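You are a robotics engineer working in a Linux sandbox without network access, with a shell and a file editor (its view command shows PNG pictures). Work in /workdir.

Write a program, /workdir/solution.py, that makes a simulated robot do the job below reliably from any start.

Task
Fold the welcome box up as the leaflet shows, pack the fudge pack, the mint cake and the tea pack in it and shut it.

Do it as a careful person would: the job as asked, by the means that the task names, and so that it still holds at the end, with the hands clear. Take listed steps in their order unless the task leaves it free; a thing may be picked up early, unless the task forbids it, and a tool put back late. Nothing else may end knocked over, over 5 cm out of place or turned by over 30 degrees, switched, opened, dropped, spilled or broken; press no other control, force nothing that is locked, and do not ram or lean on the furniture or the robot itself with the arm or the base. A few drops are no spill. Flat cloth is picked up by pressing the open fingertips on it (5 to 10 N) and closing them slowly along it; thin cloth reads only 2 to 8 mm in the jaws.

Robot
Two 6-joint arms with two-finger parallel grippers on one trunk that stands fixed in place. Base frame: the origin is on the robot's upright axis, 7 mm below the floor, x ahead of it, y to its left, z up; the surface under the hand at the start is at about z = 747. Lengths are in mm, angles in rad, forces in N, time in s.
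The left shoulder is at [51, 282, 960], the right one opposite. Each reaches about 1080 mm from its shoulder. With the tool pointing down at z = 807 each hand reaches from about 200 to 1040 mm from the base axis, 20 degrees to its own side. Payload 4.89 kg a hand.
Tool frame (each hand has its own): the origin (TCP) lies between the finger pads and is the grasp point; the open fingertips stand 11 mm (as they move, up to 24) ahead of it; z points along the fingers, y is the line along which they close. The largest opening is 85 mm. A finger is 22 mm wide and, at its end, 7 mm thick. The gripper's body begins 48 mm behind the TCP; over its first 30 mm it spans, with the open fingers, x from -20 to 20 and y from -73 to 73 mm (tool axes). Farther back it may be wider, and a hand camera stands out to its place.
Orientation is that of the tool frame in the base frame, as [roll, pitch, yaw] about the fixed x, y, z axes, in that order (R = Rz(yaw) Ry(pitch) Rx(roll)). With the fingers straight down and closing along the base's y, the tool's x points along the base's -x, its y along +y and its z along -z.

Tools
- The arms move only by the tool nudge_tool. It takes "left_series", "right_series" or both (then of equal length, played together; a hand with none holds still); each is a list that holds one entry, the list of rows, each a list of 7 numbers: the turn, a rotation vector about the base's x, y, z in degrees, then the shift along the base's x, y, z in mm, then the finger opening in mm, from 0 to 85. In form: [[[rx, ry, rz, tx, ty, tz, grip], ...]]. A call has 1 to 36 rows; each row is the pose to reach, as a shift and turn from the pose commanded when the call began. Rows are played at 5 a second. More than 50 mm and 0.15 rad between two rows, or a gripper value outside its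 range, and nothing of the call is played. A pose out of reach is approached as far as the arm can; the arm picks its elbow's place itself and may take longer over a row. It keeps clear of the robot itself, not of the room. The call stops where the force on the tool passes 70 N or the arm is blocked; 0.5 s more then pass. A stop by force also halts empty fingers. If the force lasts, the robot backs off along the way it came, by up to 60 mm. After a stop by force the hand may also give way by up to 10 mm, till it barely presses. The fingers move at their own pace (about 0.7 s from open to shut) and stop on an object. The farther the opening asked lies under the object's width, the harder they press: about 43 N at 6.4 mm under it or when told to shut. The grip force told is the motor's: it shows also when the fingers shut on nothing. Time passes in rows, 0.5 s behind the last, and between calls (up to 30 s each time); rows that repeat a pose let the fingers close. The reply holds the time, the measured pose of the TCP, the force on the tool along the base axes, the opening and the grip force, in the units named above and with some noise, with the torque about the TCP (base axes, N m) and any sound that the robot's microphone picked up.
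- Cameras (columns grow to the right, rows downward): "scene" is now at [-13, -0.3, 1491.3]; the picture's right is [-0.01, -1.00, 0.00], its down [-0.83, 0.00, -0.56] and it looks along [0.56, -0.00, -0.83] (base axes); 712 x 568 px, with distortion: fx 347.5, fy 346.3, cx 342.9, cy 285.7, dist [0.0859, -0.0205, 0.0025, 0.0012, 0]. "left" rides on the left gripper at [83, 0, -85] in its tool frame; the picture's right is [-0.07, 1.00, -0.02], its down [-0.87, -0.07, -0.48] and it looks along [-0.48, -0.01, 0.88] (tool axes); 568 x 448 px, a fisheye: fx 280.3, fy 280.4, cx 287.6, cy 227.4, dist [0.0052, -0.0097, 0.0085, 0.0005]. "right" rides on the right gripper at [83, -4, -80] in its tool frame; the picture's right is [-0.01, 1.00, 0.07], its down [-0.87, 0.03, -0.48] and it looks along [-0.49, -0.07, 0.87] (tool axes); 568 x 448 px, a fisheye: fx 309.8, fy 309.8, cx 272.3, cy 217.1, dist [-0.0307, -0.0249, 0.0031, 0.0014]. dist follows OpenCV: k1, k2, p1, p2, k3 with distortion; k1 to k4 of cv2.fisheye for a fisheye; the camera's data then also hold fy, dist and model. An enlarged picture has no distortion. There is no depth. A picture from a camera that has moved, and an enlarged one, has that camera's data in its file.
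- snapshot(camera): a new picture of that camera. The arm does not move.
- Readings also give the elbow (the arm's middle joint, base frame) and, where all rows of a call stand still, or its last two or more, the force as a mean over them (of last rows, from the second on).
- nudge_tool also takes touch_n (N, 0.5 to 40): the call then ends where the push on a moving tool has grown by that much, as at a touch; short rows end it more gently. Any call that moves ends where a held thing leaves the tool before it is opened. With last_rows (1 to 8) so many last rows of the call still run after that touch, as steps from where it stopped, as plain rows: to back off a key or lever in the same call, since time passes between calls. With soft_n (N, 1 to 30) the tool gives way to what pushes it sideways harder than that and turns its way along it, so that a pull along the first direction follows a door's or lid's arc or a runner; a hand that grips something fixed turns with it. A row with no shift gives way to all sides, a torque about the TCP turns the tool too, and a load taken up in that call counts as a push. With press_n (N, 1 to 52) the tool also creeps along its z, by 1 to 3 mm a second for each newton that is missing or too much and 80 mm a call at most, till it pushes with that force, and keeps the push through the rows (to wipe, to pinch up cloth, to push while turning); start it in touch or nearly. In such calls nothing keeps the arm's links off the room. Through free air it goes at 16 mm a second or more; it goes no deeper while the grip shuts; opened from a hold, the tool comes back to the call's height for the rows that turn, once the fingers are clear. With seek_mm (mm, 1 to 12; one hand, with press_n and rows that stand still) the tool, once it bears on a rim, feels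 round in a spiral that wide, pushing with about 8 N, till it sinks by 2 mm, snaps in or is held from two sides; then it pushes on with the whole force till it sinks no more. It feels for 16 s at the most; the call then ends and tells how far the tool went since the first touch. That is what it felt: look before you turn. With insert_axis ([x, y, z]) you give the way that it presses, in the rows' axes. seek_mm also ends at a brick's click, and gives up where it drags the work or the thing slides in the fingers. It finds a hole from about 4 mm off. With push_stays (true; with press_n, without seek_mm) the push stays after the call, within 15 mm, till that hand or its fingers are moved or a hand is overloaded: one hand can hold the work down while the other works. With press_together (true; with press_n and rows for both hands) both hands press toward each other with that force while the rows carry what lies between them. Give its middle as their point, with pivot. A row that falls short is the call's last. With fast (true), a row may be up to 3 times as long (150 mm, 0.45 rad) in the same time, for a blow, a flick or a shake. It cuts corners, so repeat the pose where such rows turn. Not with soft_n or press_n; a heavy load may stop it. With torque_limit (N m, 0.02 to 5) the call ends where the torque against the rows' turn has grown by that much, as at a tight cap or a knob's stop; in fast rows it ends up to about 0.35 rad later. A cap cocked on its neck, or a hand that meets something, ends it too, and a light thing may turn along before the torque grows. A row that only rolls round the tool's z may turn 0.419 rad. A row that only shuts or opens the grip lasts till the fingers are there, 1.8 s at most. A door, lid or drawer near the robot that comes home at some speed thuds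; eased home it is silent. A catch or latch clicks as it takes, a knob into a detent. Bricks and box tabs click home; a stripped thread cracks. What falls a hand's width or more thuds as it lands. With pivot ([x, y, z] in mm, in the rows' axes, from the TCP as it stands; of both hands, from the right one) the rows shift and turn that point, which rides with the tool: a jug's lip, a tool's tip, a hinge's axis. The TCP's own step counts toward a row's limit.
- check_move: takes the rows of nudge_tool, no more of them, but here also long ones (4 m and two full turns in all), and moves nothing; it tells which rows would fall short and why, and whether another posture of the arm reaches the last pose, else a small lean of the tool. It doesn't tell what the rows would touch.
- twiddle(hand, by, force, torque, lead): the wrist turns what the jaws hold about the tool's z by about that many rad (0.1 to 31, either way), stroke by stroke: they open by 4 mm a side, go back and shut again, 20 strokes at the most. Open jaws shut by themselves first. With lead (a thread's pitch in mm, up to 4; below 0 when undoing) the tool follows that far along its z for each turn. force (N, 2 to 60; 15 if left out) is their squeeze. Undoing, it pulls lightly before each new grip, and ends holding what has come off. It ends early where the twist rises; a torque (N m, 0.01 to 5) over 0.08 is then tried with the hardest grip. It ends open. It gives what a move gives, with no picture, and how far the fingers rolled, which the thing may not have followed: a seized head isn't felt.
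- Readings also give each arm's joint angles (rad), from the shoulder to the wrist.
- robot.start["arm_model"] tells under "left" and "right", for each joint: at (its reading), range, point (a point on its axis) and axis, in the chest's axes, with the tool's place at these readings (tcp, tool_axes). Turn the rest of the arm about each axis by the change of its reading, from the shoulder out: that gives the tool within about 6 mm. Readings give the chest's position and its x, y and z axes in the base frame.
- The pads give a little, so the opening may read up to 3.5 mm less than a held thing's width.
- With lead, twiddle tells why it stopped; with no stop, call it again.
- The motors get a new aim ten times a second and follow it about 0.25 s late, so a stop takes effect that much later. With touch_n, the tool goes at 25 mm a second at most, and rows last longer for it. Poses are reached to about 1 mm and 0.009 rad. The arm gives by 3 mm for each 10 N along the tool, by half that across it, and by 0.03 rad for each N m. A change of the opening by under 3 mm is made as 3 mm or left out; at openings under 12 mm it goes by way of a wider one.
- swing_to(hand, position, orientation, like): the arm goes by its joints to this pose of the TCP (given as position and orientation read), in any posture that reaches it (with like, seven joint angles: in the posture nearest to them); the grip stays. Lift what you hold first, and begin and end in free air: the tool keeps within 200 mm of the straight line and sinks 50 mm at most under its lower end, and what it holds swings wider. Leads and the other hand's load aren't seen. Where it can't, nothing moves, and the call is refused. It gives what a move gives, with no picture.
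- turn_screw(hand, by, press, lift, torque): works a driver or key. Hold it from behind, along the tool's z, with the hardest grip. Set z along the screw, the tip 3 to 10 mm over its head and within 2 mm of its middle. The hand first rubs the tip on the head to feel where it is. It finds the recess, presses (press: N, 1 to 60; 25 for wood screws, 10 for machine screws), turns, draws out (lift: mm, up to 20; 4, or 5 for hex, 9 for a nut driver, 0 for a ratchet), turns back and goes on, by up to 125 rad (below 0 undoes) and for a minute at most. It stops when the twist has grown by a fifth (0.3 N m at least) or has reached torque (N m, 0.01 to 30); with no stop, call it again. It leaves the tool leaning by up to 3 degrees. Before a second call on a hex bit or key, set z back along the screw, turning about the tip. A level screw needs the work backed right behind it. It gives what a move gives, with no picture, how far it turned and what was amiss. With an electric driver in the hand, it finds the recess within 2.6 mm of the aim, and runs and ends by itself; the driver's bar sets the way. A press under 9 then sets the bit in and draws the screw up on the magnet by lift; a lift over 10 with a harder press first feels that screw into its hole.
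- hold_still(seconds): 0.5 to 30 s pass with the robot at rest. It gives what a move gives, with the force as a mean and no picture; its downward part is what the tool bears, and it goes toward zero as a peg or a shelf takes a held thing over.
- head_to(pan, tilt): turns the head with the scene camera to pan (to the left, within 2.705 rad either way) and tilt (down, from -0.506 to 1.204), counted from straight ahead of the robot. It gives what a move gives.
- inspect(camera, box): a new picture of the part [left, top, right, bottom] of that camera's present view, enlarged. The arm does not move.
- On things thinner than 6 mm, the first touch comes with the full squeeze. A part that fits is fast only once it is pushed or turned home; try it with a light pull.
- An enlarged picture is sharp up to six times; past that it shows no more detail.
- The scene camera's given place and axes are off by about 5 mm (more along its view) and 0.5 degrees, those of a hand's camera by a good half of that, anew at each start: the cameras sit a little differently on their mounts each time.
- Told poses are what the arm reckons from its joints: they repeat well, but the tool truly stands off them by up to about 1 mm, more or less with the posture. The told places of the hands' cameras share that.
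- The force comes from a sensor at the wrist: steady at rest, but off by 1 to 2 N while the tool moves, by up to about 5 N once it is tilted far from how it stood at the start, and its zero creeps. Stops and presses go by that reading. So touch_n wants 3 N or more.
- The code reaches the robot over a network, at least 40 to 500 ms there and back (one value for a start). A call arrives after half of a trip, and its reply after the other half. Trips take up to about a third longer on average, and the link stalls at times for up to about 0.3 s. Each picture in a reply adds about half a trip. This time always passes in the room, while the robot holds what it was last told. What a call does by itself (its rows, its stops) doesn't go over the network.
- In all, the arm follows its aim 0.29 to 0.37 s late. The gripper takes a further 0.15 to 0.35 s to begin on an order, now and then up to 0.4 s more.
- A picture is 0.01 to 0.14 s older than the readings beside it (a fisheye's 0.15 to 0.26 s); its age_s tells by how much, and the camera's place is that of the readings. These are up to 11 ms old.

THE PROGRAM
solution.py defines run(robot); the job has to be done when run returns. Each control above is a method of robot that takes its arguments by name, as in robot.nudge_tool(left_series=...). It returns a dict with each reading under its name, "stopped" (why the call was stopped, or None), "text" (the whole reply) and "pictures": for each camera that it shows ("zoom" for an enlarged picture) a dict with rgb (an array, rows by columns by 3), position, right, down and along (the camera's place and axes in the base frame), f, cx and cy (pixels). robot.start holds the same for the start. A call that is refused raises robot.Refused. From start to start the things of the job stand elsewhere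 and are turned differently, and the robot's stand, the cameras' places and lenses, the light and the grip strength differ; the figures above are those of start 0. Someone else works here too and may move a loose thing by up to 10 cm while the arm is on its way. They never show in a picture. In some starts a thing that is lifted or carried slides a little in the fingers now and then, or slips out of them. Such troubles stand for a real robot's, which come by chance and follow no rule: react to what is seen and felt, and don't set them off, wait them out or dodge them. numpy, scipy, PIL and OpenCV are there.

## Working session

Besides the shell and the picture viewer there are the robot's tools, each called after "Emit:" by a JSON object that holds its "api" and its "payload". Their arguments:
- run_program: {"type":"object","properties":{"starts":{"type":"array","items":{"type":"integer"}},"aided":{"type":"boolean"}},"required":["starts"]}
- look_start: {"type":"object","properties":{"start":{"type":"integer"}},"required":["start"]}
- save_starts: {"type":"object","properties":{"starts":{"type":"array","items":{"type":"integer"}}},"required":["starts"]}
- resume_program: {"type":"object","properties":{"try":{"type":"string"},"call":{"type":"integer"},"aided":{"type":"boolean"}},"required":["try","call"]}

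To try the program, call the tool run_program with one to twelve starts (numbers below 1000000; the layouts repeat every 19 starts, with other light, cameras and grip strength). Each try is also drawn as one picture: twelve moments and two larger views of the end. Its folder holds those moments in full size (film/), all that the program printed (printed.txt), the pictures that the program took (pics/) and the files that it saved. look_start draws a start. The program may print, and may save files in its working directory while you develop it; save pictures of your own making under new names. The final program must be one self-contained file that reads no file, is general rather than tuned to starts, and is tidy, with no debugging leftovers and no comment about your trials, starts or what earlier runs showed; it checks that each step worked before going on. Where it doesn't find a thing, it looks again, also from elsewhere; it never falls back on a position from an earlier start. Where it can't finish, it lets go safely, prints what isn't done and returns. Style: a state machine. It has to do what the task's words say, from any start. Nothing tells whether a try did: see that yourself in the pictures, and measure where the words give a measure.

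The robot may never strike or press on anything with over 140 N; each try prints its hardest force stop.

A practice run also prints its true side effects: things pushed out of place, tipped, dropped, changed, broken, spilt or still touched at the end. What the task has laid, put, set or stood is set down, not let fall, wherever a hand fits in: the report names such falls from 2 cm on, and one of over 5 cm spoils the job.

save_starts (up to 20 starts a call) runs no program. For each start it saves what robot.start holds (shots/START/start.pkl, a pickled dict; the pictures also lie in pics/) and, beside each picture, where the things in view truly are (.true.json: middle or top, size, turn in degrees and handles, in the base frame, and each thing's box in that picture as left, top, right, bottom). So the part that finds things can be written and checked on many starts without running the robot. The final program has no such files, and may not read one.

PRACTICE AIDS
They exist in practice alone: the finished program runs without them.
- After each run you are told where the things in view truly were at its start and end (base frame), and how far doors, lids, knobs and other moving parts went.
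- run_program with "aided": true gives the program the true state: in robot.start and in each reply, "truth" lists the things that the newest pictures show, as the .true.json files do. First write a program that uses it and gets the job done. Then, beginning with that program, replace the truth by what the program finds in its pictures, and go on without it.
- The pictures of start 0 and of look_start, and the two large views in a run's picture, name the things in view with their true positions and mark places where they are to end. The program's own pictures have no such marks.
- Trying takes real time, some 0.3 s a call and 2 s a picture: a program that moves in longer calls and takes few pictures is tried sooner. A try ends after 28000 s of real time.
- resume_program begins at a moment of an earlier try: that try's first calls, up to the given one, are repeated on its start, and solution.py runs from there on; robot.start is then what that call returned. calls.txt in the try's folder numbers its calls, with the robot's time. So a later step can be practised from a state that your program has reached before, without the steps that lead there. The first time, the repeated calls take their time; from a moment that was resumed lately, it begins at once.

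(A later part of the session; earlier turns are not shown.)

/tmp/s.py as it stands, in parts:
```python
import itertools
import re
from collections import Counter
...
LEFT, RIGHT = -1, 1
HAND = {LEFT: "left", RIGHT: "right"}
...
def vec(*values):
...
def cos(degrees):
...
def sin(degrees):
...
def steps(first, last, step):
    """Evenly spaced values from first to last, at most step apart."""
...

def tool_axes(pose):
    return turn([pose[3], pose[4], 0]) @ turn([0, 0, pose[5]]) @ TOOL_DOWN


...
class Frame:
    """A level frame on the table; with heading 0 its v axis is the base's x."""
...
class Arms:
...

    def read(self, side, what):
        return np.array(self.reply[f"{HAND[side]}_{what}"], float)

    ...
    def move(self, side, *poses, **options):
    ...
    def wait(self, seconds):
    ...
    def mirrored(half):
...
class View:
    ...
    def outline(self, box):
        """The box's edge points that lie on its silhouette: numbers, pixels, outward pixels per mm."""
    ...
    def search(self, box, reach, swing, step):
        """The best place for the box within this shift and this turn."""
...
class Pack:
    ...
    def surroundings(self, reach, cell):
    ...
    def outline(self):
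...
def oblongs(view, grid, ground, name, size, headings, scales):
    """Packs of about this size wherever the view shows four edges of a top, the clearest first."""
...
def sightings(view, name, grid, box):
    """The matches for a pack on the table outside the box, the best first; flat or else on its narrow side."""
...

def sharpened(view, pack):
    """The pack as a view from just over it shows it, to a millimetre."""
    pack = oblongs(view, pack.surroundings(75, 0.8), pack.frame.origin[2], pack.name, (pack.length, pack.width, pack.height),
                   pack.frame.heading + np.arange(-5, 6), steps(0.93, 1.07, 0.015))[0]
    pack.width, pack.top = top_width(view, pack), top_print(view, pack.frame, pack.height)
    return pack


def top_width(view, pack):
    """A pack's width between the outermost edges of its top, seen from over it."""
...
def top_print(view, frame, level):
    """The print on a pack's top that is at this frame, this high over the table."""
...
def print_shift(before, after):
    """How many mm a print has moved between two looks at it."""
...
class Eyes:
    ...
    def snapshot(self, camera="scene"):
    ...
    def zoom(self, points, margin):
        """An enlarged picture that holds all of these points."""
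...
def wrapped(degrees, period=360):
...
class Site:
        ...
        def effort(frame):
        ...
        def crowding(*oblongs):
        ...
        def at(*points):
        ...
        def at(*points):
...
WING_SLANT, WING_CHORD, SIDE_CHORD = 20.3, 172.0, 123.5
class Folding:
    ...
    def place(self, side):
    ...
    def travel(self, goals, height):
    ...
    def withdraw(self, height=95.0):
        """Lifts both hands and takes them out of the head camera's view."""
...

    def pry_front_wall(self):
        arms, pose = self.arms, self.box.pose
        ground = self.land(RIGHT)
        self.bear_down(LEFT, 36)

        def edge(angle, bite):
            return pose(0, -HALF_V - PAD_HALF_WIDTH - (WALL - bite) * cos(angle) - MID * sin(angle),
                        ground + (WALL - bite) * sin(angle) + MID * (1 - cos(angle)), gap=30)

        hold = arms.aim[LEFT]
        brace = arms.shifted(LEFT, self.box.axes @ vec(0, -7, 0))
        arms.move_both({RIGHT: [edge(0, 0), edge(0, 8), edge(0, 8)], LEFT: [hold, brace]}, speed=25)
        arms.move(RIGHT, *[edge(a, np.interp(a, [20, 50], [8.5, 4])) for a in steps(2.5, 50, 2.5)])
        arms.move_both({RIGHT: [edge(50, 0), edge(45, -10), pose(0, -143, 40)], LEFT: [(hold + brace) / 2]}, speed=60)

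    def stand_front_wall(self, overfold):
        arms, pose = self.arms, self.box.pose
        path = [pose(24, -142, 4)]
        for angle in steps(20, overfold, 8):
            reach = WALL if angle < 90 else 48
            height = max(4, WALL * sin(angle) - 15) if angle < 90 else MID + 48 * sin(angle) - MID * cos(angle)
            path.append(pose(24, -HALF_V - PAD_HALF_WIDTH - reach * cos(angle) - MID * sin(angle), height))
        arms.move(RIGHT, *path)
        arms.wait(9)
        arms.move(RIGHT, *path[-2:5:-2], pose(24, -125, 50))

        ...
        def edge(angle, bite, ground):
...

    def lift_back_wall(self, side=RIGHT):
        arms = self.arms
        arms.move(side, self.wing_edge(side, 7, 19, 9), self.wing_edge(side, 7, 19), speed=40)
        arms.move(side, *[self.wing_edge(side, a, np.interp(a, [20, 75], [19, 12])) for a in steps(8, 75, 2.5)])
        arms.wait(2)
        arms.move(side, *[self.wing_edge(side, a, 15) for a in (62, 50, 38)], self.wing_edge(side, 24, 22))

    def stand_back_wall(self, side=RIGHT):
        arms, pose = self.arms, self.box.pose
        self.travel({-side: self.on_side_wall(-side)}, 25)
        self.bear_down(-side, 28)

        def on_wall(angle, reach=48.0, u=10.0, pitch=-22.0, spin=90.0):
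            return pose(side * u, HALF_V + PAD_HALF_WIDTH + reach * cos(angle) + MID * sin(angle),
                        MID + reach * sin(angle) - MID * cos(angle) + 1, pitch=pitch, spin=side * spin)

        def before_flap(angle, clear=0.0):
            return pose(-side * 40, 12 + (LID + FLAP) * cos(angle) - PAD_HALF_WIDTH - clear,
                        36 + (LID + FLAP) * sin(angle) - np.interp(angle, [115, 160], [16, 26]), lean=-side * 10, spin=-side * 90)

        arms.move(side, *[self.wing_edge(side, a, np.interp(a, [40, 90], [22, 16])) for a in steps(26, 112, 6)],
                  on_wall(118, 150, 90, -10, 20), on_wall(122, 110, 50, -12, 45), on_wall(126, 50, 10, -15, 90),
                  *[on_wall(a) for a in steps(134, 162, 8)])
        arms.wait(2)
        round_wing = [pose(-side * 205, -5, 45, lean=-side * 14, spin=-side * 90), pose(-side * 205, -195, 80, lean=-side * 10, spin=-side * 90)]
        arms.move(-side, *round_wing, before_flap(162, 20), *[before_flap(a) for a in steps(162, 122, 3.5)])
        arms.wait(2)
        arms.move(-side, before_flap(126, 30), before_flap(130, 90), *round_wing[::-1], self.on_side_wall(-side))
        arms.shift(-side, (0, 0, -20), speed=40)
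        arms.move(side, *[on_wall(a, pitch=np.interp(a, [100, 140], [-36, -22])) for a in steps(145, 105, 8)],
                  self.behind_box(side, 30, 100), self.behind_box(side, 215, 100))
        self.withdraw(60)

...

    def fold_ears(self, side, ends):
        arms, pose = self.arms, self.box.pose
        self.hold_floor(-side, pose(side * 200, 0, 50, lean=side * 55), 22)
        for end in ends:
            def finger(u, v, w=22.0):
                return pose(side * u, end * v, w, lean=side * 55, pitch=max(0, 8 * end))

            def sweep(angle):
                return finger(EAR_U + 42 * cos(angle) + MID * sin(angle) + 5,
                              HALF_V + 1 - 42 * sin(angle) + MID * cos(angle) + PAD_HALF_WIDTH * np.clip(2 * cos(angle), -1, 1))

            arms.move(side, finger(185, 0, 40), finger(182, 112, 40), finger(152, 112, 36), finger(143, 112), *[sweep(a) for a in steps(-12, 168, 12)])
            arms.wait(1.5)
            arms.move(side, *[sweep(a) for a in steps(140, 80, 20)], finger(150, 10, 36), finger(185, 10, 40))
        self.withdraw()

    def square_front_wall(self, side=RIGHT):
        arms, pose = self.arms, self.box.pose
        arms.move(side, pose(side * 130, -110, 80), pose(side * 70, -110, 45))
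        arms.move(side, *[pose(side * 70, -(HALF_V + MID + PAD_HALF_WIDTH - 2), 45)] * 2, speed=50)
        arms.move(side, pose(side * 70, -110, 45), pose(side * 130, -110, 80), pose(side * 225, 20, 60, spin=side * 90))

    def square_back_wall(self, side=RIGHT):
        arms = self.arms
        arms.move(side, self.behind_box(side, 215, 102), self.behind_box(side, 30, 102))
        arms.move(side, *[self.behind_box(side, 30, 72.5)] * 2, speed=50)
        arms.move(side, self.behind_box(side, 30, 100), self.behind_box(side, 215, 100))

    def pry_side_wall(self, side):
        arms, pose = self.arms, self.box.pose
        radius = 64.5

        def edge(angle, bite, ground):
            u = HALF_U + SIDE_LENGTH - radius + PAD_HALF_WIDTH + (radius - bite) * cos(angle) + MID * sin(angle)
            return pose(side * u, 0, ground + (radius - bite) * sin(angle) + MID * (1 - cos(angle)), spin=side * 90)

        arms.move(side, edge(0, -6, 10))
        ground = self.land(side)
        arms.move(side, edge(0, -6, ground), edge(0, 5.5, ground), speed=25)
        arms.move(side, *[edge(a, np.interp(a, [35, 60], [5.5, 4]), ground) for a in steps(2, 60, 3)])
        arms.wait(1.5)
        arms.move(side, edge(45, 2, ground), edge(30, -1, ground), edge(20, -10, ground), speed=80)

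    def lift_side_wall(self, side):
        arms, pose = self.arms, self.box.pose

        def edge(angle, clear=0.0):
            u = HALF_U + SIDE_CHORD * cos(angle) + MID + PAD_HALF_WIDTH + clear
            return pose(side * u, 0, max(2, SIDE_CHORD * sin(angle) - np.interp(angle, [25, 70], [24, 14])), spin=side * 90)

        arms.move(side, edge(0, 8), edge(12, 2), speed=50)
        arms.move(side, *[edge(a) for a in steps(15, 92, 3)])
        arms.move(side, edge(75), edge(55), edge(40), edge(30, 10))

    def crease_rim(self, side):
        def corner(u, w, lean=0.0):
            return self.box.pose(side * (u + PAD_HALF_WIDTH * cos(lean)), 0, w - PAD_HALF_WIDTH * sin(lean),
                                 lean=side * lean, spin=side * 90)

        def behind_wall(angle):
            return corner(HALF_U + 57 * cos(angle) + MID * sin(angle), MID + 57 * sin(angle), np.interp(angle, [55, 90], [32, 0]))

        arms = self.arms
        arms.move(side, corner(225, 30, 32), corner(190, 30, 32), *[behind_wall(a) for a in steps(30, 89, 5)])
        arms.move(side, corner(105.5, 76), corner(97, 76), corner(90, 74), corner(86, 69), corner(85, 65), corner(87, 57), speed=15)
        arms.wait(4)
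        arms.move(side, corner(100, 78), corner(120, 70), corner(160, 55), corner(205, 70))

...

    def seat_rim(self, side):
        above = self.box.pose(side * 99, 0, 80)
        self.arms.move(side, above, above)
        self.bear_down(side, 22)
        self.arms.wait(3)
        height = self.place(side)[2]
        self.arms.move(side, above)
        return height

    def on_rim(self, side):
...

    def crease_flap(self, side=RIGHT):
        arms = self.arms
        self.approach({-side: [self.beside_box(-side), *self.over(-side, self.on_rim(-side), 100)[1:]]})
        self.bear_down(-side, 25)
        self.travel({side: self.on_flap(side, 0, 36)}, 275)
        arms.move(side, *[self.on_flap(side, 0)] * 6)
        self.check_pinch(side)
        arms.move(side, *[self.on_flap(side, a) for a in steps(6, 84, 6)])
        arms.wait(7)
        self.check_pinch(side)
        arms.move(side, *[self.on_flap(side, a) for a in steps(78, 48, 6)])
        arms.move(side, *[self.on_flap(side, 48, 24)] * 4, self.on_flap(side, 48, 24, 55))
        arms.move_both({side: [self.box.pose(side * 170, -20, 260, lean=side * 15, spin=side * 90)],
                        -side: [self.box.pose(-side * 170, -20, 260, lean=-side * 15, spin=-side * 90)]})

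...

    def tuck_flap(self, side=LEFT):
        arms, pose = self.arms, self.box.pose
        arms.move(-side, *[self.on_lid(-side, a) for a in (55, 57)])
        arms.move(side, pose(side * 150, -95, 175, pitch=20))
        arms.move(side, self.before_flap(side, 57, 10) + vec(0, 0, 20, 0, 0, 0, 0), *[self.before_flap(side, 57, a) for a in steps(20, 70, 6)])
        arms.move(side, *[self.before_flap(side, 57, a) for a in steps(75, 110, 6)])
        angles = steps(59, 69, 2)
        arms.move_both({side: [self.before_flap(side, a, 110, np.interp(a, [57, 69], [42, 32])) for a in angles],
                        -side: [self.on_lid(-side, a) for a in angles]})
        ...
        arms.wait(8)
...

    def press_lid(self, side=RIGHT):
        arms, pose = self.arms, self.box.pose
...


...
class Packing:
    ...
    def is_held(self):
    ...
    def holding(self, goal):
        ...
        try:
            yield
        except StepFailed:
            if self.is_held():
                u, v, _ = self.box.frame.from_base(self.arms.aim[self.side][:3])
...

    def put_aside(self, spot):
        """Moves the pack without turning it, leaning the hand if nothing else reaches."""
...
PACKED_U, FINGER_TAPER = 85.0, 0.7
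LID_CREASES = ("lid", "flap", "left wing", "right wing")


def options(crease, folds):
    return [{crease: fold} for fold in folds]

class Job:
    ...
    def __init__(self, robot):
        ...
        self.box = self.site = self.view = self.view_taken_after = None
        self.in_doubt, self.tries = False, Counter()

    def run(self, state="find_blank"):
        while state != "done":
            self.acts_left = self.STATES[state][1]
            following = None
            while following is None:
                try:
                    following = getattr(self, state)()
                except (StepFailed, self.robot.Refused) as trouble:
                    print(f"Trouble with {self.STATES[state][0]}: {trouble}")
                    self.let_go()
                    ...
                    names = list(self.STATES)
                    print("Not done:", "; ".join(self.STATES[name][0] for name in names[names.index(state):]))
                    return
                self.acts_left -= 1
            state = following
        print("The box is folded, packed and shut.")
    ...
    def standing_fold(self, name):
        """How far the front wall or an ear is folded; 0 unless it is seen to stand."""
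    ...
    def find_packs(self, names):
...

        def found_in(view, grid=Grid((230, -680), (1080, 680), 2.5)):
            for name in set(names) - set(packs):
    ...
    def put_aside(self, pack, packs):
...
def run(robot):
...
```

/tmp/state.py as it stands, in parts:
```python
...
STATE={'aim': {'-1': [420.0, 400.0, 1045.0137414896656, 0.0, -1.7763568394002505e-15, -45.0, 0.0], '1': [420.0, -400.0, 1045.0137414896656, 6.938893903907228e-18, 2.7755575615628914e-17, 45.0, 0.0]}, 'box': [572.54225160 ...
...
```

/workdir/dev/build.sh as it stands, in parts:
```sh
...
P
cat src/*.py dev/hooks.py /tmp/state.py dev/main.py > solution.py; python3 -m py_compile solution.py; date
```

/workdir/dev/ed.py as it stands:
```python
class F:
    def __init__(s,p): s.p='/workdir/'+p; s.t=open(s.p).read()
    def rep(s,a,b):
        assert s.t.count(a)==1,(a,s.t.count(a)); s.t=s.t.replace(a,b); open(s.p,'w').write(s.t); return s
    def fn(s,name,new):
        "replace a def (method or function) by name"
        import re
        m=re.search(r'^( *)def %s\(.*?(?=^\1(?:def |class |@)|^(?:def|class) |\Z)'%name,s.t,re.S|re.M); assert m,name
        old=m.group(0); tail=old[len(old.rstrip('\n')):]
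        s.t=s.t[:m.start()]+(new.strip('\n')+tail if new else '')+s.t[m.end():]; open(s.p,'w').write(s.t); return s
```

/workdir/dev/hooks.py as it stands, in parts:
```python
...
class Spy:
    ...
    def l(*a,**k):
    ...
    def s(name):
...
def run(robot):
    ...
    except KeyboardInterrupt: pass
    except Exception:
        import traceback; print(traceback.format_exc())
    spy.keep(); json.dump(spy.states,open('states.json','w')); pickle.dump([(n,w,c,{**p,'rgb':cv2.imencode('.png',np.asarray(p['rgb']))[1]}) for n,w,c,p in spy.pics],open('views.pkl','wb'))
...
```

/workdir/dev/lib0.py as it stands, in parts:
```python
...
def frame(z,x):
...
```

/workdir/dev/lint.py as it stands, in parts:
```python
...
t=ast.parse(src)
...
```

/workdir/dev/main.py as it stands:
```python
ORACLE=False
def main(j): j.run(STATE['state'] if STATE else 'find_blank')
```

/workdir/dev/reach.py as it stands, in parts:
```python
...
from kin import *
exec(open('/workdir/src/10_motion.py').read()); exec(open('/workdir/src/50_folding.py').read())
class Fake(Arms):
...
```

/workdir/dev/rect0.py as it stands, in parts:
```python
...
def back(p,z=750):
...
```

```bash
cd /workdir && cat > /tmp/e.py <<'E'
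exec(open('dev/ed.py').read())
m=F('src/10_motion.py')
m.rep('import itertools\n','''"""Folds the welcome box, packs it and shuts it.

The job is a state machine (Job, at the end of the file). It is built on:
    Arms             moves the hands through fingertip poses
    Box              a model of the blank and its creases
    View, Eyes       fit that model to pictures, and find the table and the packs
    Site             chooses where on the table to work
    Folding, Packing the hands' moves on the card and on the packs
"""
import itertools
''')
m.rep('''def tool_axes(pose):
''','''def tool_axes(pose):
    """The tool's axes at a pose [fingertips x y z, tilt x y, spin, gap]."""
''')
f=F('src/50_folding.py')
def doc(name,text,sig=None):
    import re
    mm=re.search(r'^    def %s\(.*\):\n'%name,f.t,re.M); assert mm,name
    f.rep(mm.group(0),(sig and '    def %s(%s):\n'%(name,sig) or mm.group(0))+'        """%s"""\n'%text)
doc('pry_front_wall','A fingertip on the table pushes against the front wall\'s edge until it rises.')
doc('stand_front_wall','Folds the front wall well past upright, so that it springs back to stand.')
doc('pry_lid','Lifts the lid off the table by the edge of a wing.','self, side')
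doc('lift_back_wall','Takes the raised lid further, so that the back wall comes up with it.','self, side')
doc('stand_back_wall','One hand overfolds the back wall while the other straightens the lid on it.','self, side')
doc('fold_ears','Sweeps this side\'s ears in; the ends are -1 for the front and 1 for the back.')
doc('square_front_wall','Pushes a front wall that leans out back upright.','self, side')
doc('square_back_wall','Pushes a back wall that leans out back upright.','self, side')
doc('pry_side_wall','Lifts the inner wall off the table by its edge.')
doc('lift_side_wall','Swings the whole side up once, to loosen the outer wall\'s crease.')
doc('crease_rim','Bends the rim over the standing ears.')
doc('seat_rim','Presses on the rim, so that the tabs go home in the floor.')
doc('crease_flap','Pinches the tuck flap and bends it while the other hand holds the box down.','self, side')
doc('tuck_flap','This hand steers the flap behind the front wall while the other closes the lid.','self, side')
f.rep('''        height = self.place(side)[2]
        self.arms.move(side, above)
        return height
''','''        self.arms.move(side, above)
''')
f.fn('press_lid','''    def press_lid(self):
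        """Presses the lid's front edge home."""
        arms, pose = self.arms, self.box.pose
        self.travel({RIGHT: pose(0, -48, 95)}, 130)
        arms.move(RIGHT, pose(0, -48, 63.5), touch_n=12)
        arms.wait(6)
        arms.move(RIGHT, pose(0, -48, 95), speed=60)
        self.withdraw()
''')
E
python3 /tmp/e.py; cat src/*.py > /tmp/s.py; python3 dev/lint.py /tmp/s.py; awk 'length>132{print FILENAME":"FNR": "length}' src/*.py | wc -l; awk 'length>120{print FILENAME":"FNR": "length}' src/*.py | wc -l; awk 'length>140{print FILENAME":"FNR": "$0}' src/*.py; head -c 200 src/50_folding.py | od -c | head -3; tail -c 50 src/40_site.py | od -c | tail -4; grep -n -B3 -A2 "^WING_SLANT\|^def box_panels" /tmp/s.py
```

```text
long 14 max 156
740 141
762 143
883 145
989 145
1020 151
1091 141
1101 142
1163 144
1192 143
1232 143
1565 156
1662 151
1683 149
1686 143
19
57
src/40_site.py:20:         spots = np.array([(x, y, heading) for x in range(370, 720, 5) for y in range(-200, 201, 20) for heading in range(-18, 19, 3)], float)
src/40_site.py:42:         flat = {side: worth(self.room_flat(spots, side)) + 0.5 * np.maximum(erect[side], -1) - effort(blank) - crowding((250, 140), (165, 320))
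src/50_folding.py:56:         arms.move_both({side: [fingers(frame, side, height[side]) for frame in [self.box, self.box, *track, beyond]] for side in HAND}, speed=60)
src/50_folding.py:162:         round_wing = [pose(-side * 205, -5, 45, lean=-side * 14, spin=-side * 90), pose(-side * 205, -195, 80, lean=-side * 10, spin=-side * 90)]
src/50_folding.py:193:             arms.move(side, finger(185, 0, 40), finger(182, 112, 40), finger(152, 112, 36), finger(143, 112), *[sweep(a) for a in steps(-12, 168, 12)])
src/50_folding.py:264:             return self.astride(side, HALF_U + 36 * cos(angle) + MID * sin(angle), 36 * sin(angle), np.interp(angle, [72, 96], [48, 54]), 85)
src/50_folding.py:274:         arms.move(side, self.astride(side, 235, 70, 20, 40), self.astride(side, 190, 55, 48, 85), *[behind_wall(a) for a in steps(30, 95, 6)])
src/50_folding.py:336:         start = self.box.pose(side * (WING_U + 45 + back * sin(13)), HALF_V, RIM + 83 + back * cos(13), lean=side * 13, spin=side * 90, gap=gap)
src/50_folding.py:365:             return {hand: [self.on_wing(hand, np.interp(share, [0, 1], [wings[hand], 96]), *rest) for share, *rest in states] for hand in HAND}
src/50_folding.py:405:         arms.move(side, self.before_flap(side, 57, 10) + vec(0, 0, 20, 0, 0, 0, 0), *[self.before_flap(side, 57, a) for a in steps(20, 70, 6)])
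src/60_job.py:155:                     seen = [pack for guess in seen for pack in sightings(self.eyes.zoom(guess.outline(), 35), name, guess.surroundings(110, 1.5), self.box)]
src/60_job.py:252:         high = [{"back": back, "lid": lean - back, "left back ear": -12, "right back ear": -12} for back in (78, 88, 98) for lean in range(68, 118, 4)]
src/60_job.py:273:         folds = self.look(options("back", range(70, 102, 4)), *[options(ear, (-12, 15, 40, 65, 90)) for ear in ears], creases=("back", *LID_CREASES))
src/60_job.py:276:             seen = {-1: self.standing_fold(f"{hand} front ear"), 1: folds[f"{hand} back ear"]} if self.tries[f"{hand} ears"] else {-1: 0, 1: 0}
0000000   W   I   N   G   _   S   L   A   N   T   ,       W   I   N   G
0000020   _   C   H   O   R   D   ,       S   I   D   E   _   C   H   O
0000040   R   D       =       2   0   .   3   ,       1   7   2   .   0
0000020   t   s   .   r   e   s   h   a   p   e   (   -   1   ,       3
0000040   )   [   s   c   o   r   e   .   a   r   g   m   a   x   (   )
0000060   ]  \n
0000062
211-        return min(options, key=lambda pose: np.linalg.norm(pose[:3] - tips))
212-
213-
214:def box_panels():
215-    """The blank as name: (parent, hinge point, outward direction, outline)."""
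216-    def oblong(u0, u1, v0, v1):
--
825-                       *[np.linalg.norm(spots - other.frame.origin, axis=2) - 125 for other in others]], axis=0)
826-        score = np.minimum(room, 0) - 0.05 * np.linalg.norm(spots - pack.frame.origin, axis=2)
827-        return spots.reshape(-1, 3)[score.argmax()]
828:WING_SLANT, WING_CHORD, SIDE_CHORD = 20.3, 172.0, 123.5
829-
830-
```

```bash
cd /workdir && python3 -c "import black" 2>&1; python3 -c "import yapf" 2>&1;  python3 -c "import autopep8" 2>&1; awk 'length>120{print substr(FILENAME,5,2)":"FNR":"$0}' src/*.py
```

```text
Traceback (most recent call last):
  File "<string>", line 1, in <module>
    import black
ModuleNotFoundError: No module named 'black'
Traceback (most recent call last):
  File "<string>", line 1, in <module>
    import yapf
ModuleNotFoundError: No module named 'yapf'
Traceback (most recent call last):
  File "<string>", line 1, in <module>
    import autopep8
ModuleNotFoundError: No module named 'autopep8'
20:15:        "front": ("floor", (0, -HALF_V), (0, -1), mirrored([(EAR_U, -HALF_V), (EAR_U, -lid_start), (11, -lid_start), (6, -118)])),
20:86:            rows.append(np.stack([spots @ plane + origin + face, outward @ plane, outward[:, ::-1] * (1, -1) @ plane], 1))
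30:33:            x, y = x * scale + 2 * p1 * x * y + p2 * (r2 + 2 * x * x), y * scale + p1 * (r2 + 2 * y * y) + 2 * p2 * x * y
30:105:            across *= 3.6 * self.picture["f"] / np.linalg.norm(origin - self.eye) / np.linalg.norm(across, axis=1, keepdims=True)
30:123:        spots = np.array([[(u + by, HALF_V + WALL + v) for u in range(-12, 13, 4) for v in range(22, 53, 3)] for by in (0, 62)])
30:172:        return np.dstack([np.moveaxis(np.indices(self.shape), 0, -1) * self.cell + self.low, np.full(self.shape, height)])
30:179:        return cv2.morphologyEx(image.astype(np.float32), operation, cv2.getStructuringElement(cv2.MORPH_ELLIPSE, (size, size)))
30:199:        return (self.cell * (ndimage.distance_transform_edt(mask) - ndimage.distance_transform_edt(~mask))).astype(np.float32)
30:267:        return self.frame.to_base([(u * self.width / 2, v * self.length / 2, 0) for u, v in ((-1, -1), (1, -1), (1, 1), (-1, 1))])
30:278:        lines = [grid.smeared(steep[k] / (steep[k] + 2 * steep[1 - k] + 0.06), normals[1 - k] * 0.85 * size[1 - k]) for k in (0, 1)]
30:280:            sides = [grid.shifted(lines[k], normals[k] * size[k] * scale * half) for k in (0, 1) for half in (-0.5, 0.5)]
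30:301:    return np.percentile(top @ weights, 70) - np.percentile(around[np.abs(square[..., :2]).max(axis=2) == 1] @ weights, 75)
30:322:    pack = oblongs(view, pack.surroundings(75, 0.8), pack.frame.origin[2], pack.name, (pack.length, pack.width, pack.height),
30:354:    return np.linalg.norm(np.unravel_index(scores.argmax(), scores.shape) - vec(16, 20)) if scores.max() > 0.35 else np.inf
30:372:    return middle + vec(-0.5, 0.5) * (pack.width * abs(cos(heading)) + pack.length * abs(sin(heading))) if score > 0.28 else None
30:403:        spread = np.concatenate([np.repeat((6.0, 0.5) if camera == "scene" else (3.0, 0.3), 3) for camera in self.errors])
40:20:        spots = np.array([(x, y, heading) for x in range(370, 720, 5) for y in range(-200, 201, 20) for heading in range(-18, 19, 3)], float)
40:23:            way, turned = np.linalg.norm(spots[:, :2] - frame.origin[:2], axis=1), np.abs(wrapped(spots[:, 2] - frame.heading))
40:42:        flat = {side: worth(self.room_flat(spots, side)) + 0.5 * np.maximum(erect[side], -1) - effort(blank) - crowding((250, 140), (165, 320))
40:49:        hidden = self.erect.to_base([(-215, 135, 0), (215, 135, 0), (195, 270, 0), (130, 380, 0), (-130, 380, 0), (-195, 270, 0)])
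40:79:            *[from_shoulder(side, at((side * 361, -112), (side * 88, -307))) - (290, 330) for side in HAND]]).min(axis=1), 10)
40:103:        room = np.min([self.margins - 76, self.table.insets - 100, self.table.clearances - 130, reach - 380, 830 - reach,
40:104:                       spots[..., 0] - 340, 560 - np.abs(spots[..., 1]), side * self.erect.from_base(spots)[..., 0] - 250,
50:46:            return Frame(*frame.origin, frame.heading + twist).pose(side * span, 0, height, lean=side * 20, spin=side * 60)
50:56:        arms.move_both({side: [fingers(frame, side, height[side]) for frame in [self.box, self.box, *track, beyond]] for side in HAND}, speed=60)
50:133:        return self.box.pose(side * 115, v, WING_CHORD * sin(angle) - overlap, spin=-side * WING_SLANT * max(cos(angle), 0),
50:156:                        36 + (LID + FLAP) * sin(angle) - np.interp(angle, [115, 160], [16, 26]), lean=-side * 10, spin=-side * 90)
50:162:        round_wing = [pose(-side * 205, -5, 45, lean=-side * 14, spin=-side * 90), pose(-side * 205, -195, 80, lean=-side * 10, spin=-side * 90)]
50:178:        self.approach({holder: [gate, self.on_floor(holder, 90), self.on_floor(holder)], -holder: self.over(-holder, other_pose, 110)[1:]})
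50:191:                              HALF_V + 1 - 42 * sin(angle) + MID * cos(angle) + PAD_HALF_WIDTH * np.clip(2 * cos(angle), -1, 1))
50:193:            arms.move(side, finger(185, 0, 40), finger(182, 112, 40), finger(152, 112, 36), finger(143, 112), *[sweep(a) for a in steps(-12, 168, 12)])
50:234:            return pose(side * u, 0, max(2, SIDE_CHORD * sin(angle) - np.interp(angle, [25, 70], [24, 14])), spin=side * 90)
50:247:            return corner(HALF_U + 57 * cos(angle) + MID * sin(angle), MID + 57 * sin(angle), np.interp(angle, [55, 90], [32, 0]))
50:251:        arms.move(side, corner(105.5, 76), corner(97, 76), corner(90, 74), corner(86, 69), corner(85, 65), corner(87, 57), speed=15)
50:264:            return self.astride(side, HALF_U + 36 * cos(angle) + MID * sin(angle), 36 * sin(angle), np.interp(angle, [72, 96], [48, 54]), 85)
50:272:            return self.astride(side, outer, height - rise, np.degrees(np.arctan2(rise, across)), np.hypot(across, rise))
50:274:        arms.move(side, self.astride(side, 235, 70, 20, 40), self.astride(side, 190, 55, 48, 85), *[behind_wall(a) for a in steps(30, 95, 6)])
50:321:            return self.box.pose(at_u, v, w, lean=side * 20, pitch=np.interp(v, [-90, 60, 70], [10, 20, -30]), spin=side * 90)
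50:336:        start = self.box.pose(side * (WING_U + 45 + back * sin(13)), HALF_V, RIM + 83 + back * cos(13), lean=side * 13, spin=side * 90, gap=gap)
50:365:            return {hand: [self.on_wing(hand, np.interp(share, [0, 1], [wings[hand], 96]), *rest) for share, *rest in states] for hand in HAND}
50:405:        arms.move(side, self.before_flap(side, 57, 10) + vec(0, 0, 20, 0, 0, 0, 0), *[self.before_flap(side, 57, a) for a in steps(20, 70, 6)])
55:4:HAND_BALLS = np.array([(0, side * y, z, radius) for side in HAND for y, z, radius in ((40, -12, 13), (46, -55, 22), (42, -90, 25))]
55:25:        return frame.pose(u, v, self.tips + lift, pitch=self.pitch, gap=self.arms.aim[self.side][6] if gap is None else gap)
55:36:        return [self.at(frame, self.CLEAR, self.side * 170), self.at(frame, self.HIGH, self.side * 145), self.at(frame, self.HIGH, u, 2)]
55:50:        rooms = [np.linalg.norm(np.maximum(np.abs(balls - middle) - half, 0), axis=2) - HAND_BALLS[:, 3] for middle, half in BOX_BLOCKS]
55:57:        return all(self.arms.can_reach(self.side, [pose + vec(slack, 0, 0, 0, 0, 0, 0) for pose in way]) for slack in (-10, 8))
55:72:        return print_shift(self.pack.top, top_print(self.eyes.snapshot(HAND[self.side]), frame, lift + self.pack.height))
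60:140:            way = [frame.pose(side * u, v, 290, lean=side * lean, pitch=lean, spin=side * 90) for u, v in ((290, 0), (190, 170))]
60:155:                    seen = [pack for guess in seen for pack in sightings(self.eyes.zoom(guess.outline(), 35), name, guess.surroundings(110, 1.5), self.box)]
60:209:        self.put_aside(max(in_the_way, key=lambda pack: np.linalg.norm(pack.frame.origin - self.site.erect.origin)), packs)
60:251:        low = [{"back": back, "lid": lid} for back, lid in ((0, 0), (0, 12), (8, 12), (15, 12), (22, 12), (30, 12), (45, 12), (60, 12))]
60:252:        high = [{"back": back, "lid": lean - back, "left back ear": -12, "right back ear": -12} for back in (78, 88, 98) for lean in range(68, 118, 4)]
60:273:        folds = self.look(options("back", range(70, 102, 4)), *[options(ear, (-12, 15, 40, 65, 90)) for ear in ears], creases=("back", *LID_CREASES))
60:276:            seen = {-1: self.standing_fold(f"{hand} front ear"), 1: folds[f"{hand} back ear"]} if self.tries[f"{hand} ears"] else {-1: 0, 1: 0}
60:301:        folds = self.look(*[[dict(zip(names, stage)) for stage in stages] for names in creases.values()], creases=("back", *LID_CREASES))
60:325:        spans = {name: span for name, pack in known.items() if (span := find_packed(self.view, pack, self.box)) is not None}
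60:367:            (-2, 48, 0), (-2, 48, 25), (-2, 48, 50), (10, 48, 55), (10, 48, 80), (20, 48, 55), (20, 48, 80), (32, 48, 55),
```

```bash
cd /workdir && cat src/*.py > /tmp/before.py && cat > /tmp/w.py <<'E'
import glob
B={ # file:line -> text before which to break
'20:15':'mirrored(', '20:86':'outward[:, ::-1]','30:123':'for by in','30:172':'np.full(','30:179':'cv2.getStruct','30:267':'for u, v in',
'30:278':'for k in (0, 1)]','30:280':'for k in','30:322':'(pack.length, pack.width','30:403':'for camera in','40:20':'for y in range','40:49':'(-130, 380',
'40:79':'for side in HAND','50:56':'for side in HAND}','50:156':'lean=','50:162':'pose(-side * 205, -195','50:178':'-holder: self','50:191':'+ PAD_HALF',
'50:193':'*[sweep','50:234':'spin=side','50:247':'np.interp(angle','50:251':'corner(86','50:264':'np.interp(angle','50:272':'np.hypot(','50:274':'*[behind',
'50:321':'pitch=np','50:336':'lean=side','50:365':'for share','50:405':'*[self.before','55:4':'for y, z','55:25':'gap=self','55:36':'self.at(frame, self.HIGH, u',
'55:50':'for middle','55:57':'for slack','60:140':'for u, v','60:251':'for back, lid','60:252':'for back in','60:273':'*[options','60:301':'creases=(','60:325':'if (span',
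}
for p in sorted(glob.glob('src/*.py')):
    L=open(p).read().split('\n')
    for k,b in B.items():
        if p[4:6]!=k[:2]: continue
        i=int(k[3:])-1; l=L[i]; j=l.rindex(b); st=[]
        for n,c in enumerate(l[:j]):
            if c in '([{': st.append(n)
            if c in ')]}' and st: st.pop()
        ind=st[-1]+1 if st else len(l)-len(l.lstrip())
        L[i]=l[:j].rstrip()+'\n'+' '*ind+l[j:]
    open(p,'w').write('\n'.join(L))
exec(open('dev/ed.py').read())
F('src/40_site.py').rep('''self.table.clearances - 130, reach - 380, 830 - reach,
                       spots[..., 0] - 340, 560 - np.abs(spots[..., 1]), side *''','''self.table.clearances - 130,
                       reach - 380, 830 - reach, spots[..., 0] - 340, 560 - np.abs(spots[..., 1]),
                       side *''').rep(''' - effort(blank) - crowding((250, 140), (165, 320))
                for side in HAND}''',''' - effort(blank)
                - crowding((250, 140), (165, 320)) for side in HAND}''')
F('src/50_folding.py').rep('''- overlap, spin=-side * WING_SLANT * max(cos(angle), 0),
                             lean=side * np.interp(angle, [15, 50], [0, 20]))''','''- overlap,
                             spin=-side * WING_SLANT * max(cos(angle), 0),
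                             lean=side * np.interp(angle, [15, 50], [0, 20]))''').rep('WING_SLANT, WING_CHORD, SIDE','\n\nWING_SLANT, WING_CHORD, SIDE')
F('src/60_job.py').rep('''(20, 48, 80), (32, 48, 55),
            (32''','''(20, 48, 80),
            (32, 48, 55), (32''')
E
python3 /tmp/w.py; cat src/*.py > /tmp/s.py; python3 -c "
import ast;print(ast.dump(ast.parse(open('/tmp/s.py').read()))==ast.dump(ast.parse(open('/tmp/before.py').read())))"
cat > /tmp/w2.py <<'E'
exec(open('dev/ed.py').read())
s=F('src/30_sight.py')
s.rep('x, y = x * scale + 2 * p1 * x * y + p2 * (r2 + 2 * x * x), y * scale + p1 * (r2 + 2 * y * y) + 2 * p2 * x * y',
 'x, y = (x * scale + 2 * p1 * x * y + p2 * (r2 + 2 * x * x),\n                    y * scale + p1 * (r2 + 2 * y * y) + 2 * p2 * x * y)')
s.rep('''            across *= 3.6 * self.picture["f"] / np.linalg.norm(origin - self.eye) / np.linalg.norm(across, axis=1, keepdims=True)
''','''            across /= np.linalg.norm(across, axis=1, keepdims=True)
            across *= 3.6 * self.picture["f"] / np.linalg.norm(origin - self.eye)
''')
s.rep('(self.cell * (ndimage.distance_transform_edt(mask) - ndimage.distance_transform_edt(~mask))).astype(np.float32)','np.float32(self.cell * (ndimage.distance_transform_edt(mask) - ndimage.distance_transform_edt(~mask)))')
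s.rep('''    return np.percentile(top @ weights, 70) - np.percentile(around[np.abs(square[..., :2]).max(axis=2) == 1] @ weights, 75)''',
'''    ring = around[np.abs(square[..., :2]).max(axis=2) == 1]
    return np.percentile(top @ weights, 70) - np.percentile(ring @ weights, 75)''')
s.rep('''    return np.linalg.norm(np.unravel_index(scores.argmax(), scores.shape) - vec(16, 20)) if scores.max() > 0.35 else np.inf''',
'''    best = np.unravel_index(scores.argmax(), scores.shape)
    return np.linalg.norm(best - vec(16, 20)) if scores.max() > 0.35 else np.inf''')
s.rep('''    return middle + vec(-0.5, 0.5) * (pack.width * abs(cos(heading)) + pack.length * abs(sin(heading))) if score > 0.28 else None''',
'''    span = pack.width * abs(cos(heading)) + pack.length * abs(sin(heading))
    return middle + vec(-0.5, 0.5) * span if score > 0.28 else None''')
s.fn('sharpened','''def sharpened(view, pack):
    """The pack as a view from just over it shows it, to a millimetre."""
    size, headings = (pack.length, pack.width, pack.height), pack.frame.heading + np.arange(-5, 6)
    pack = oblongs(view, pack.surroundings(75, 0.8), pack.frame.origin[2], pack.name, size, headings,
                   steps(0.93, 1.07, 0.015))[0]
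    pack.width, pack.top = top_width(view, pack), top_print(view, pack.frame, pack.height)
    return pack
''')
F('src/40_site.py').rep('''            way, turned = np.linalg.norm(spots[:, :2] - frame.origin[:2], axis=1), np.abs(wrapped(spots[:, 2] - frame.heading))
''','''            way = np.linalg.norm(spots[:, :2] - frame.origin[:2], axis=1)
            turned = np.abs(wrapped(spots[:, 2] - frame.heading))
''')
F('src/50_folding.py').rep('''            return Frame(*frame.origin, frame.heading + twist).pose(side''','''            twisted = Frame(*frame.origin, frame.heading + twist)
            return twisted.pose(side''')
F('src/55_packing.py').rep('''        return print_shift(self.pack.top, top_print(self.eyes.snapshot(HAND[self.side]), frame, lift + self.pack.height))''',
'''        view = self.eyes.snapshot(HAND[self.side])
        return print_shift(self.pack.top, top_print(view, frame, lift + self.pack.height))''').rep('''        except StepFailed:
            if self.is_held():''','''        except Exception:
            if self.is_held():''')
j=F('src/60_job.py')
j.rep('''                    seen = [pack for guess in seen for pack in sightings(self.eyes.zoom(guess.outline(), 35), name, guess.surroundings(110, 1.5), self.box)]
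                    seen.sort(key=lambda pack: -pack.clarity)
''','''                    seen = sorted((pack for guess in seen for pack in enlarged(guess)), key=lambda pack: -pack.clarity)
''').rep('''        def found_in(view, grid=Grid''','''        def enlarged(guess):
            return sightings(self.eyes.zoom(guess.outline(), 35), guess.name, guess.surroundings(110, 1.5), self.box)

        def found_in(view, grid=Grid''')
j.rep('''        self.put_aside(max(in_the_way, key=lambda pack: np.linalg.norm(pack.frame.origin - self.site.erect.origin)), packs)''',
'''        outermost = max(in_the_way, key=lambda pack: np.linalg.norm(pack.frame.origin - self.site.erect.origin))
        self.put_aside(outermost, packs)''')
j.rep('''            seen = {-1: self.standing_fold(f"{hand} front ear"), 1: folds[f"{hand} back ear"]} if self.tries[f"{hand} ears"] else {-1: 0, 1: 0}
            ends = [end for end, fold in seen.items() if fold < 80]
''','''            ends = [-1, 1]
            if self.tries[f"{hand} ears"]:
                seen = self.standing_fold(f"{hand} front ear"), folds[f"{hand} back ear"]
                ends = [end for end, fold in zip(ends, seen) if fold < 80]
''')
j.rep('''                except (StepFailed, self.robot.Refused) as trouble:
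                    print(f"Trouble with {self''','''                except (StepFailed, self.robot.Refused, *UNREADABLE_PICTURE) as trouble:
                    print(f"Trouble with {self''').rep('''LID_CREASES = (''','''UNREADABLE_PICTURE = (cv2.error, IndexError, ValueError)
LID_CREASES = (''')
j.rep('''    def run(self, state="find_blank"):
        while state != "done":
            self.acts_left = self.STATES[state][1]
            following = None
            while following is None:
                try:
                    following = getattr(self, state)()
''','''    def run(self):
        while self.state != "done":
            purpose, self.acts_left = self.STATES[self.state]
            following = None
            while following is None:
                try:
                    following = getattr(self, self.state)()
''').rep('{self.STATES[state][0]}: {trouble}','{purpose}: {trouble}').rep('names.index(state)','names.index(self.state)').rep('            state = following','            self.state = following')
j.rep('''        self.in_doubt, self.tries = False, Counter()
''','''        self.state, self.acts_left = "find_blank", 0
        self.in_doubt, self.tries = False, Counter()
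''')
j.rep('''def options(crease, folds):
    return''','''def stages_of(crease, folds):
    return''')
j.t=j.t.replace('options("back"','stages_of("back"').replace('options(ear','stages_of(ear'); open(j.p,'w').write(j.t)
open('dev/main.py','w').write('''ORACLE=False
def main(j):
    if STATE: j.state=STATE['state']
    j.run()
''')
E
python3 /tmp/w2.py; cat src/*.py > /tmp/s.py; python3 dev/lint.py /tmp/s.py;  awk 'length>120{print substr(FILENAME,5,2)":"FNR":"$0}' src/*.py; diff /tmp/before.py /tmp/s.py | grep '^>' | cut -c3- | head -150
```

```text
True
long 0 max 120
        "front": ("floor", (0, -HALF_V), (0, -1),
                  mirrored([(EAR_U, -HALF_V), (EAR_U, -lid_start), (11, -lid_start), (6, -118)])),
            rows.append(np.stack([spots @ plane + origin + face, outward @ plane,
                                  outward[:, ::-1] * (1, -1) @ plane], 1))
            x, y = (x * scale + 2 * p1 * x * y + p2 * (r2 + 2 * x * x),
                    y * scale + p1 * (r2 + 2 * y * y) + 2 * p2 * x * y)
            across /= np.linalg.norm(across, axis=1, keepdims=True)
            across *= 3.6 * self.picture["f"] / np.linalg.norm(origin - self.eye)
        spots = np.array([[(u + by, HALF_V + WALL + v) for u in range(-12, 13, 4) for v in range(22, 53, 3)]
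                          for by in (0, 62)])
        return np.dstack([np.moveaxis(np.indices(self.shape), 0, -1) * self.cell + self.low,
                          np.full(self.shape, height)])
        return cv2.morphologyEx(image.astype(np.float32), operation,
                                cv2.getStructuringElement(cv2.MORPH_ELLIPSE, (size, size)))
        return np.float32(self.cell * (ndimage.distance_transform_edt(mask) - ndimage.distance_transform_edt(~mask)))
        return self.frame.to_base([(u * self.width / 2, v * self.length / 2, 0)
                                   for u, v in ((-1, -1), (1, -1), (1, 1), (-1, 1))])
        lines = [grid.smeared(steep[k] / (steep[k] + 2 * steep[1 - k] + 0.06), normals[1 - k] * 0.85 * size[1 - k])
                 for k in (0, 1)]
            sides = [grid.shifted(lines[k], normals[k] * size[k] * scale * half)
                     for k in (0, 1) for half in (-0.5, 0.5)]
    ring = around[np.abs(square[..., :2]).max(axis=2) == 1]
    return np.percentile(top @ weights, 70) - np.percentile(ring @ weights, 75)
    size, headings = (pack.length, pack.width, pack.height), pack.frame.heading + np.arange(-5, 6)
    pack = oblongs(view, pack.surroundings(75, 0.8), pack.frame.origin[2], pack.name, size, headings,
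                   steps(0.93, 1.07, 0.015))[0]
    best = np.unravel_index(scores.argmax(), scores.shape)
    return np.linalg.norm(best - vec(16, 20)) if scores.max() > 0.35 else np.inf
    span = pack.width * abs(cos(heading)) + pack.length * abs(sin(heading))
    return middle + vec(-0.5, 0.5) * span if score > 0.28 else None
        spread = np.concatenate([np.repeat((6.0, 0.5) if camera == "scene" else (3.0, 0.3), 3)
                                 for camera in self.errors])
        spots = np.array([(x, y, heading) for x in range(370, 720, 5)
                          for y in range(-200, 201, 20) for heading in range(-18, 19, 3)], float)
            way = np.linalg.norm(spots[:, :2] - frame.origin[:2], axis=1)
            turned = np.abs(wrapped(spots[:, 2] - frame.heading))
        flat = {side: worth(self.room_flat(spots, side)) + 0.5 * np.maximum(erect[side], -1) - effort(blank)
                - crowding((250, 140), (165, 320)) for side in HAND}
        hidden = self.erect.to_base([(-215, 135, 0), (215, 135, 0), (195, 270, 0), (130, 380, 0),
                                     (-130, 380, 0), (-195, 270, 0)])
            *[from_shoulder(side, at((side * 361, -112), (side * 88, -307))) - (290, 330)
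              for side in HAND]]).min(axis=1), 10)
        room = np.min([self.margins - 76, self.table.insets - 100, self.table.clearances - 130,
                       reach - 380, 830 - reach, spots[..., 0] - 340, 560 - np.abs(spots[..., 1]),
                       side * self.erect.from_base(spots)[..., 0] - 250,


            twisted = Frame(*frame.origin, frame.heading + twist)
            return twisted.pose(side * span, 0, height, lean=side * 20, spin=side * 60)
        arms.move_both({side: [fingers(frame, side, height[side]) for frame in [self.box, self.box, *track, beyond]]
                        for side in HAND}, speed=60)
        return self.box.pose(side * 115, v, WING_CHORD * sin(angle) - overlap,
                             spin=-side * WING_SLANT * max(cos(angle), 0),
                        36 + (LID + FLAP) * sin(angle) - np.interp(angle, [115, 160], [16, 26]),
                        lean=-side * 10, spin=-side * 90)
        round_wing = [pose(-side * 205, -5, 45, lean=-side * 14, spin=-side * 90),
                      pose(-side * 205, -195, 80, lean=-side * 10, spin=-side * 90)]
        self.approach({holder: [gate, self.on_floor(holder, 90), self.on_floor(holder)],
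                       -holder: self.over(-holder, other_pose, 110)[1:]})
                              HALF_V + 1 - 42 * sin(angle) + MID * cos(angle)
                              + PAD_HALF_WIDTH * np.clip(2 * cos(angle), -1, 1))
            arms.move(side, finger(185, 0, 40), finger(182, 112, 40), finger(152, 112, 36), finger(143, 112),
                      *[sweep(a) for a in steps(-12, 168, 12)])
            return pose(side * u, 0, max(2, SIDE_CHORD * sin(angle) - np.interp(angle, [25, 70], [24, 14])),
                        spin=side * 90)
            return corner(HALF_U + 57 * cos(angle) + MID * sin(angle), MID + 57 * sin(angle),
                          np.interp(angle, [55, 90], [32, 0]))
        arms.move(side, corner(105.5, 76), corner(97, 76), corner(90, 74),
                  corner(86, 69), corner(85, 65), corner(87, 57), speed=15)
            return self.astride(side, HALF_U + 36 * cos(angle) + MID * sin(angle), 36 * sin(angle),
                                np.interp(angle, [72, 96], [48, 54]), 85)
            return self.astride(side, outer, height - rise, np.degrees(np.arctan2(rise, across)),
                                np.hypot(across, rise))
        arms.move(side, self.astride(side, 235, 70, 20, 40), self.astride(side, 190, 55, 48, 85),
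                  *[behind_wall(a) for a in steps(30, 95, 6)])
            return self.box.pose(at_u, v, w, lean=side * 20,
                                 pitch=np.interp(v, [-90, 60, 70], [10, 20, -30]), spin=side * 90)
        start = self.box.pose(side * (WING_U + 45 + back * sin(13)), HALF_V, RIM + 83 + back * cos(13),
                              lean=side * 13, spin=side * 90, gap=gap)
            return {hand: [self.on_wing(hand, np.interp(share, [0, 1], [wings[hand], 96]), *rest)
                           for share, *rest in states] for hand in HAND}
        arms.move(side, self.before_flap(side, 57, 10) + vec(0, 0, 20, 0, 0, 0, 0),
                  *[self.before_flap(side, 57, a) for a in steps(20, 70, 6)])
HAND_BALLS = np.array([(0, side * y, z, radius) for side in HAND
                       for y, z, radius in ((40, -12, 13), (46, -55, 22), (42, -90, 25))]
        return frame.pose(u, v, self.tips + lift, pitch=self.pitch,
                          gap=self.arms.aim[self.side][6] if gap is None else gap)
        return [self.at(frame, self.CLEAR, self.side * 170), self.at(frame, self.HIGH, self.side * 145),
                self.at(frame, self.HIGH, u, 2)]
        rooms = [np.linalg.norm(np.maximum(np.abs(balls - middle) - half, 0), axis=2) - HAND_BALLS[:, 3]
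                 for middle, half in BOX_BLOCKS]
        return all(self.arms.can_reach(self.side, [pose + vec(slack, 0, 0, 0, 0, 0, 0) for pose in way])
                   for slack in (-10, 8))
        view = self.eyes.snapshot(HAND[self.side])
        return print_shift(self.pack.top, top_print(view, frame, lift + self.pack.height))
        except Exception:
UNREADABLE_PICTURE = (cv2.error, IndexError, ValueError)
def stages_of(crease, folds):
        self.state, self.acts_left = "find_blank", 0
    def run(self):
        while self.state != "done":
            purpose, self.acts_left = self.STATES[self.state]
                    following = getattr(self, self.state)()
                except (StepFailed, self.robot.Refused, *UNREADABLE_PICTURE) as trouble:
                    print(f"Trouble with {purpose}: {trouble}")
                    print("Not done:", "; ".join(self.STATES[name][0] for name in names[names.index(self.state):]))
            self.state = following
            way = [frame.pose(side * u, v, 290, lean=side * lean, pitch=lean, spin=side * 90)
                   for u, v in ((290, 0), (190, 170))]
        def enlarged(guess):
            return sightings(self.eyes.zoom(guess.outline(), 35), guess.name, guess.surroundings(110, 1.5), self.box)

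                    seen = sorted((pack for guess in seen for pack in enlarged(guess)), key=lambda pack: -pack.clarity)
        outermost = max(in_the_way, key=lambda pack: np.linalg.norm(pack.frame.origin - self.site.erect.origin))
        self.put_aside(outermost, packs)
        low = [{"back": back, "lid": lid}
               for back, lid in ((0, 0), (0, 12), (8, 12), (15, 12), (22, 12), (30, 12), (45, 12), (60, 12))]
        high = [{"back": back, "lid": lean - back, "left back ear": -12, "right back ear": -12}
                for back in (78, 88, 98) for lean in range(68, 118, 4)]
        folds = self.look(stages_of("back", range(70, 102, 4)),
                          *[stages_of(ear, (-12, 15, 40, 65, 90)) for ear in ears], creases=("back", *LID_CREASES))
            ends = [-1, 1]
            if self.tries[f"{hand} ears"]:
                seen = self.standing_fold(f"{hand} front ear"), folds[f"{hand} back ear"]
                ends = [end for end, fold in zip(ends, seen) if fold < 80]
        back = self.look(stages_of("back", range(70, 102, 4)), creases=("back", *LID_CREASES))["back"]
        folds = self.look(*[[dict(zip(names, stage)) for stage in stages] for names in creases.values()],
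                          creases=("back", *LID_CREASES))
        spans = {name: span for name, pack in known.items()
                 if (span := find_packed(self.view, pack, self.box)) is not None}
            (-2, 48, 0), (-2, 48, 25), (-2, 48, 50), (10, 48, 55), (10, 48, 80), (20, 48, 55), (20, 48, 80),
            (32, 48, 55), (32, 48, 85), (45, 48, 88), (90, 90, 89))]
```

```bash
cd /workdir && cat > dev/final.sh <<'E'
cd /workdir; cat src/*.py > solution.py; python3 -m py_compile solution.py && python3 dev/lint.py solution.py; wc -l solution.py; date
E
sh dev/final.sh; cp -r src bak/src_075b
```

```text
long 0 max 120
1855 solution.py
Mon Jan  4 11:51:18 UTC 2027
```

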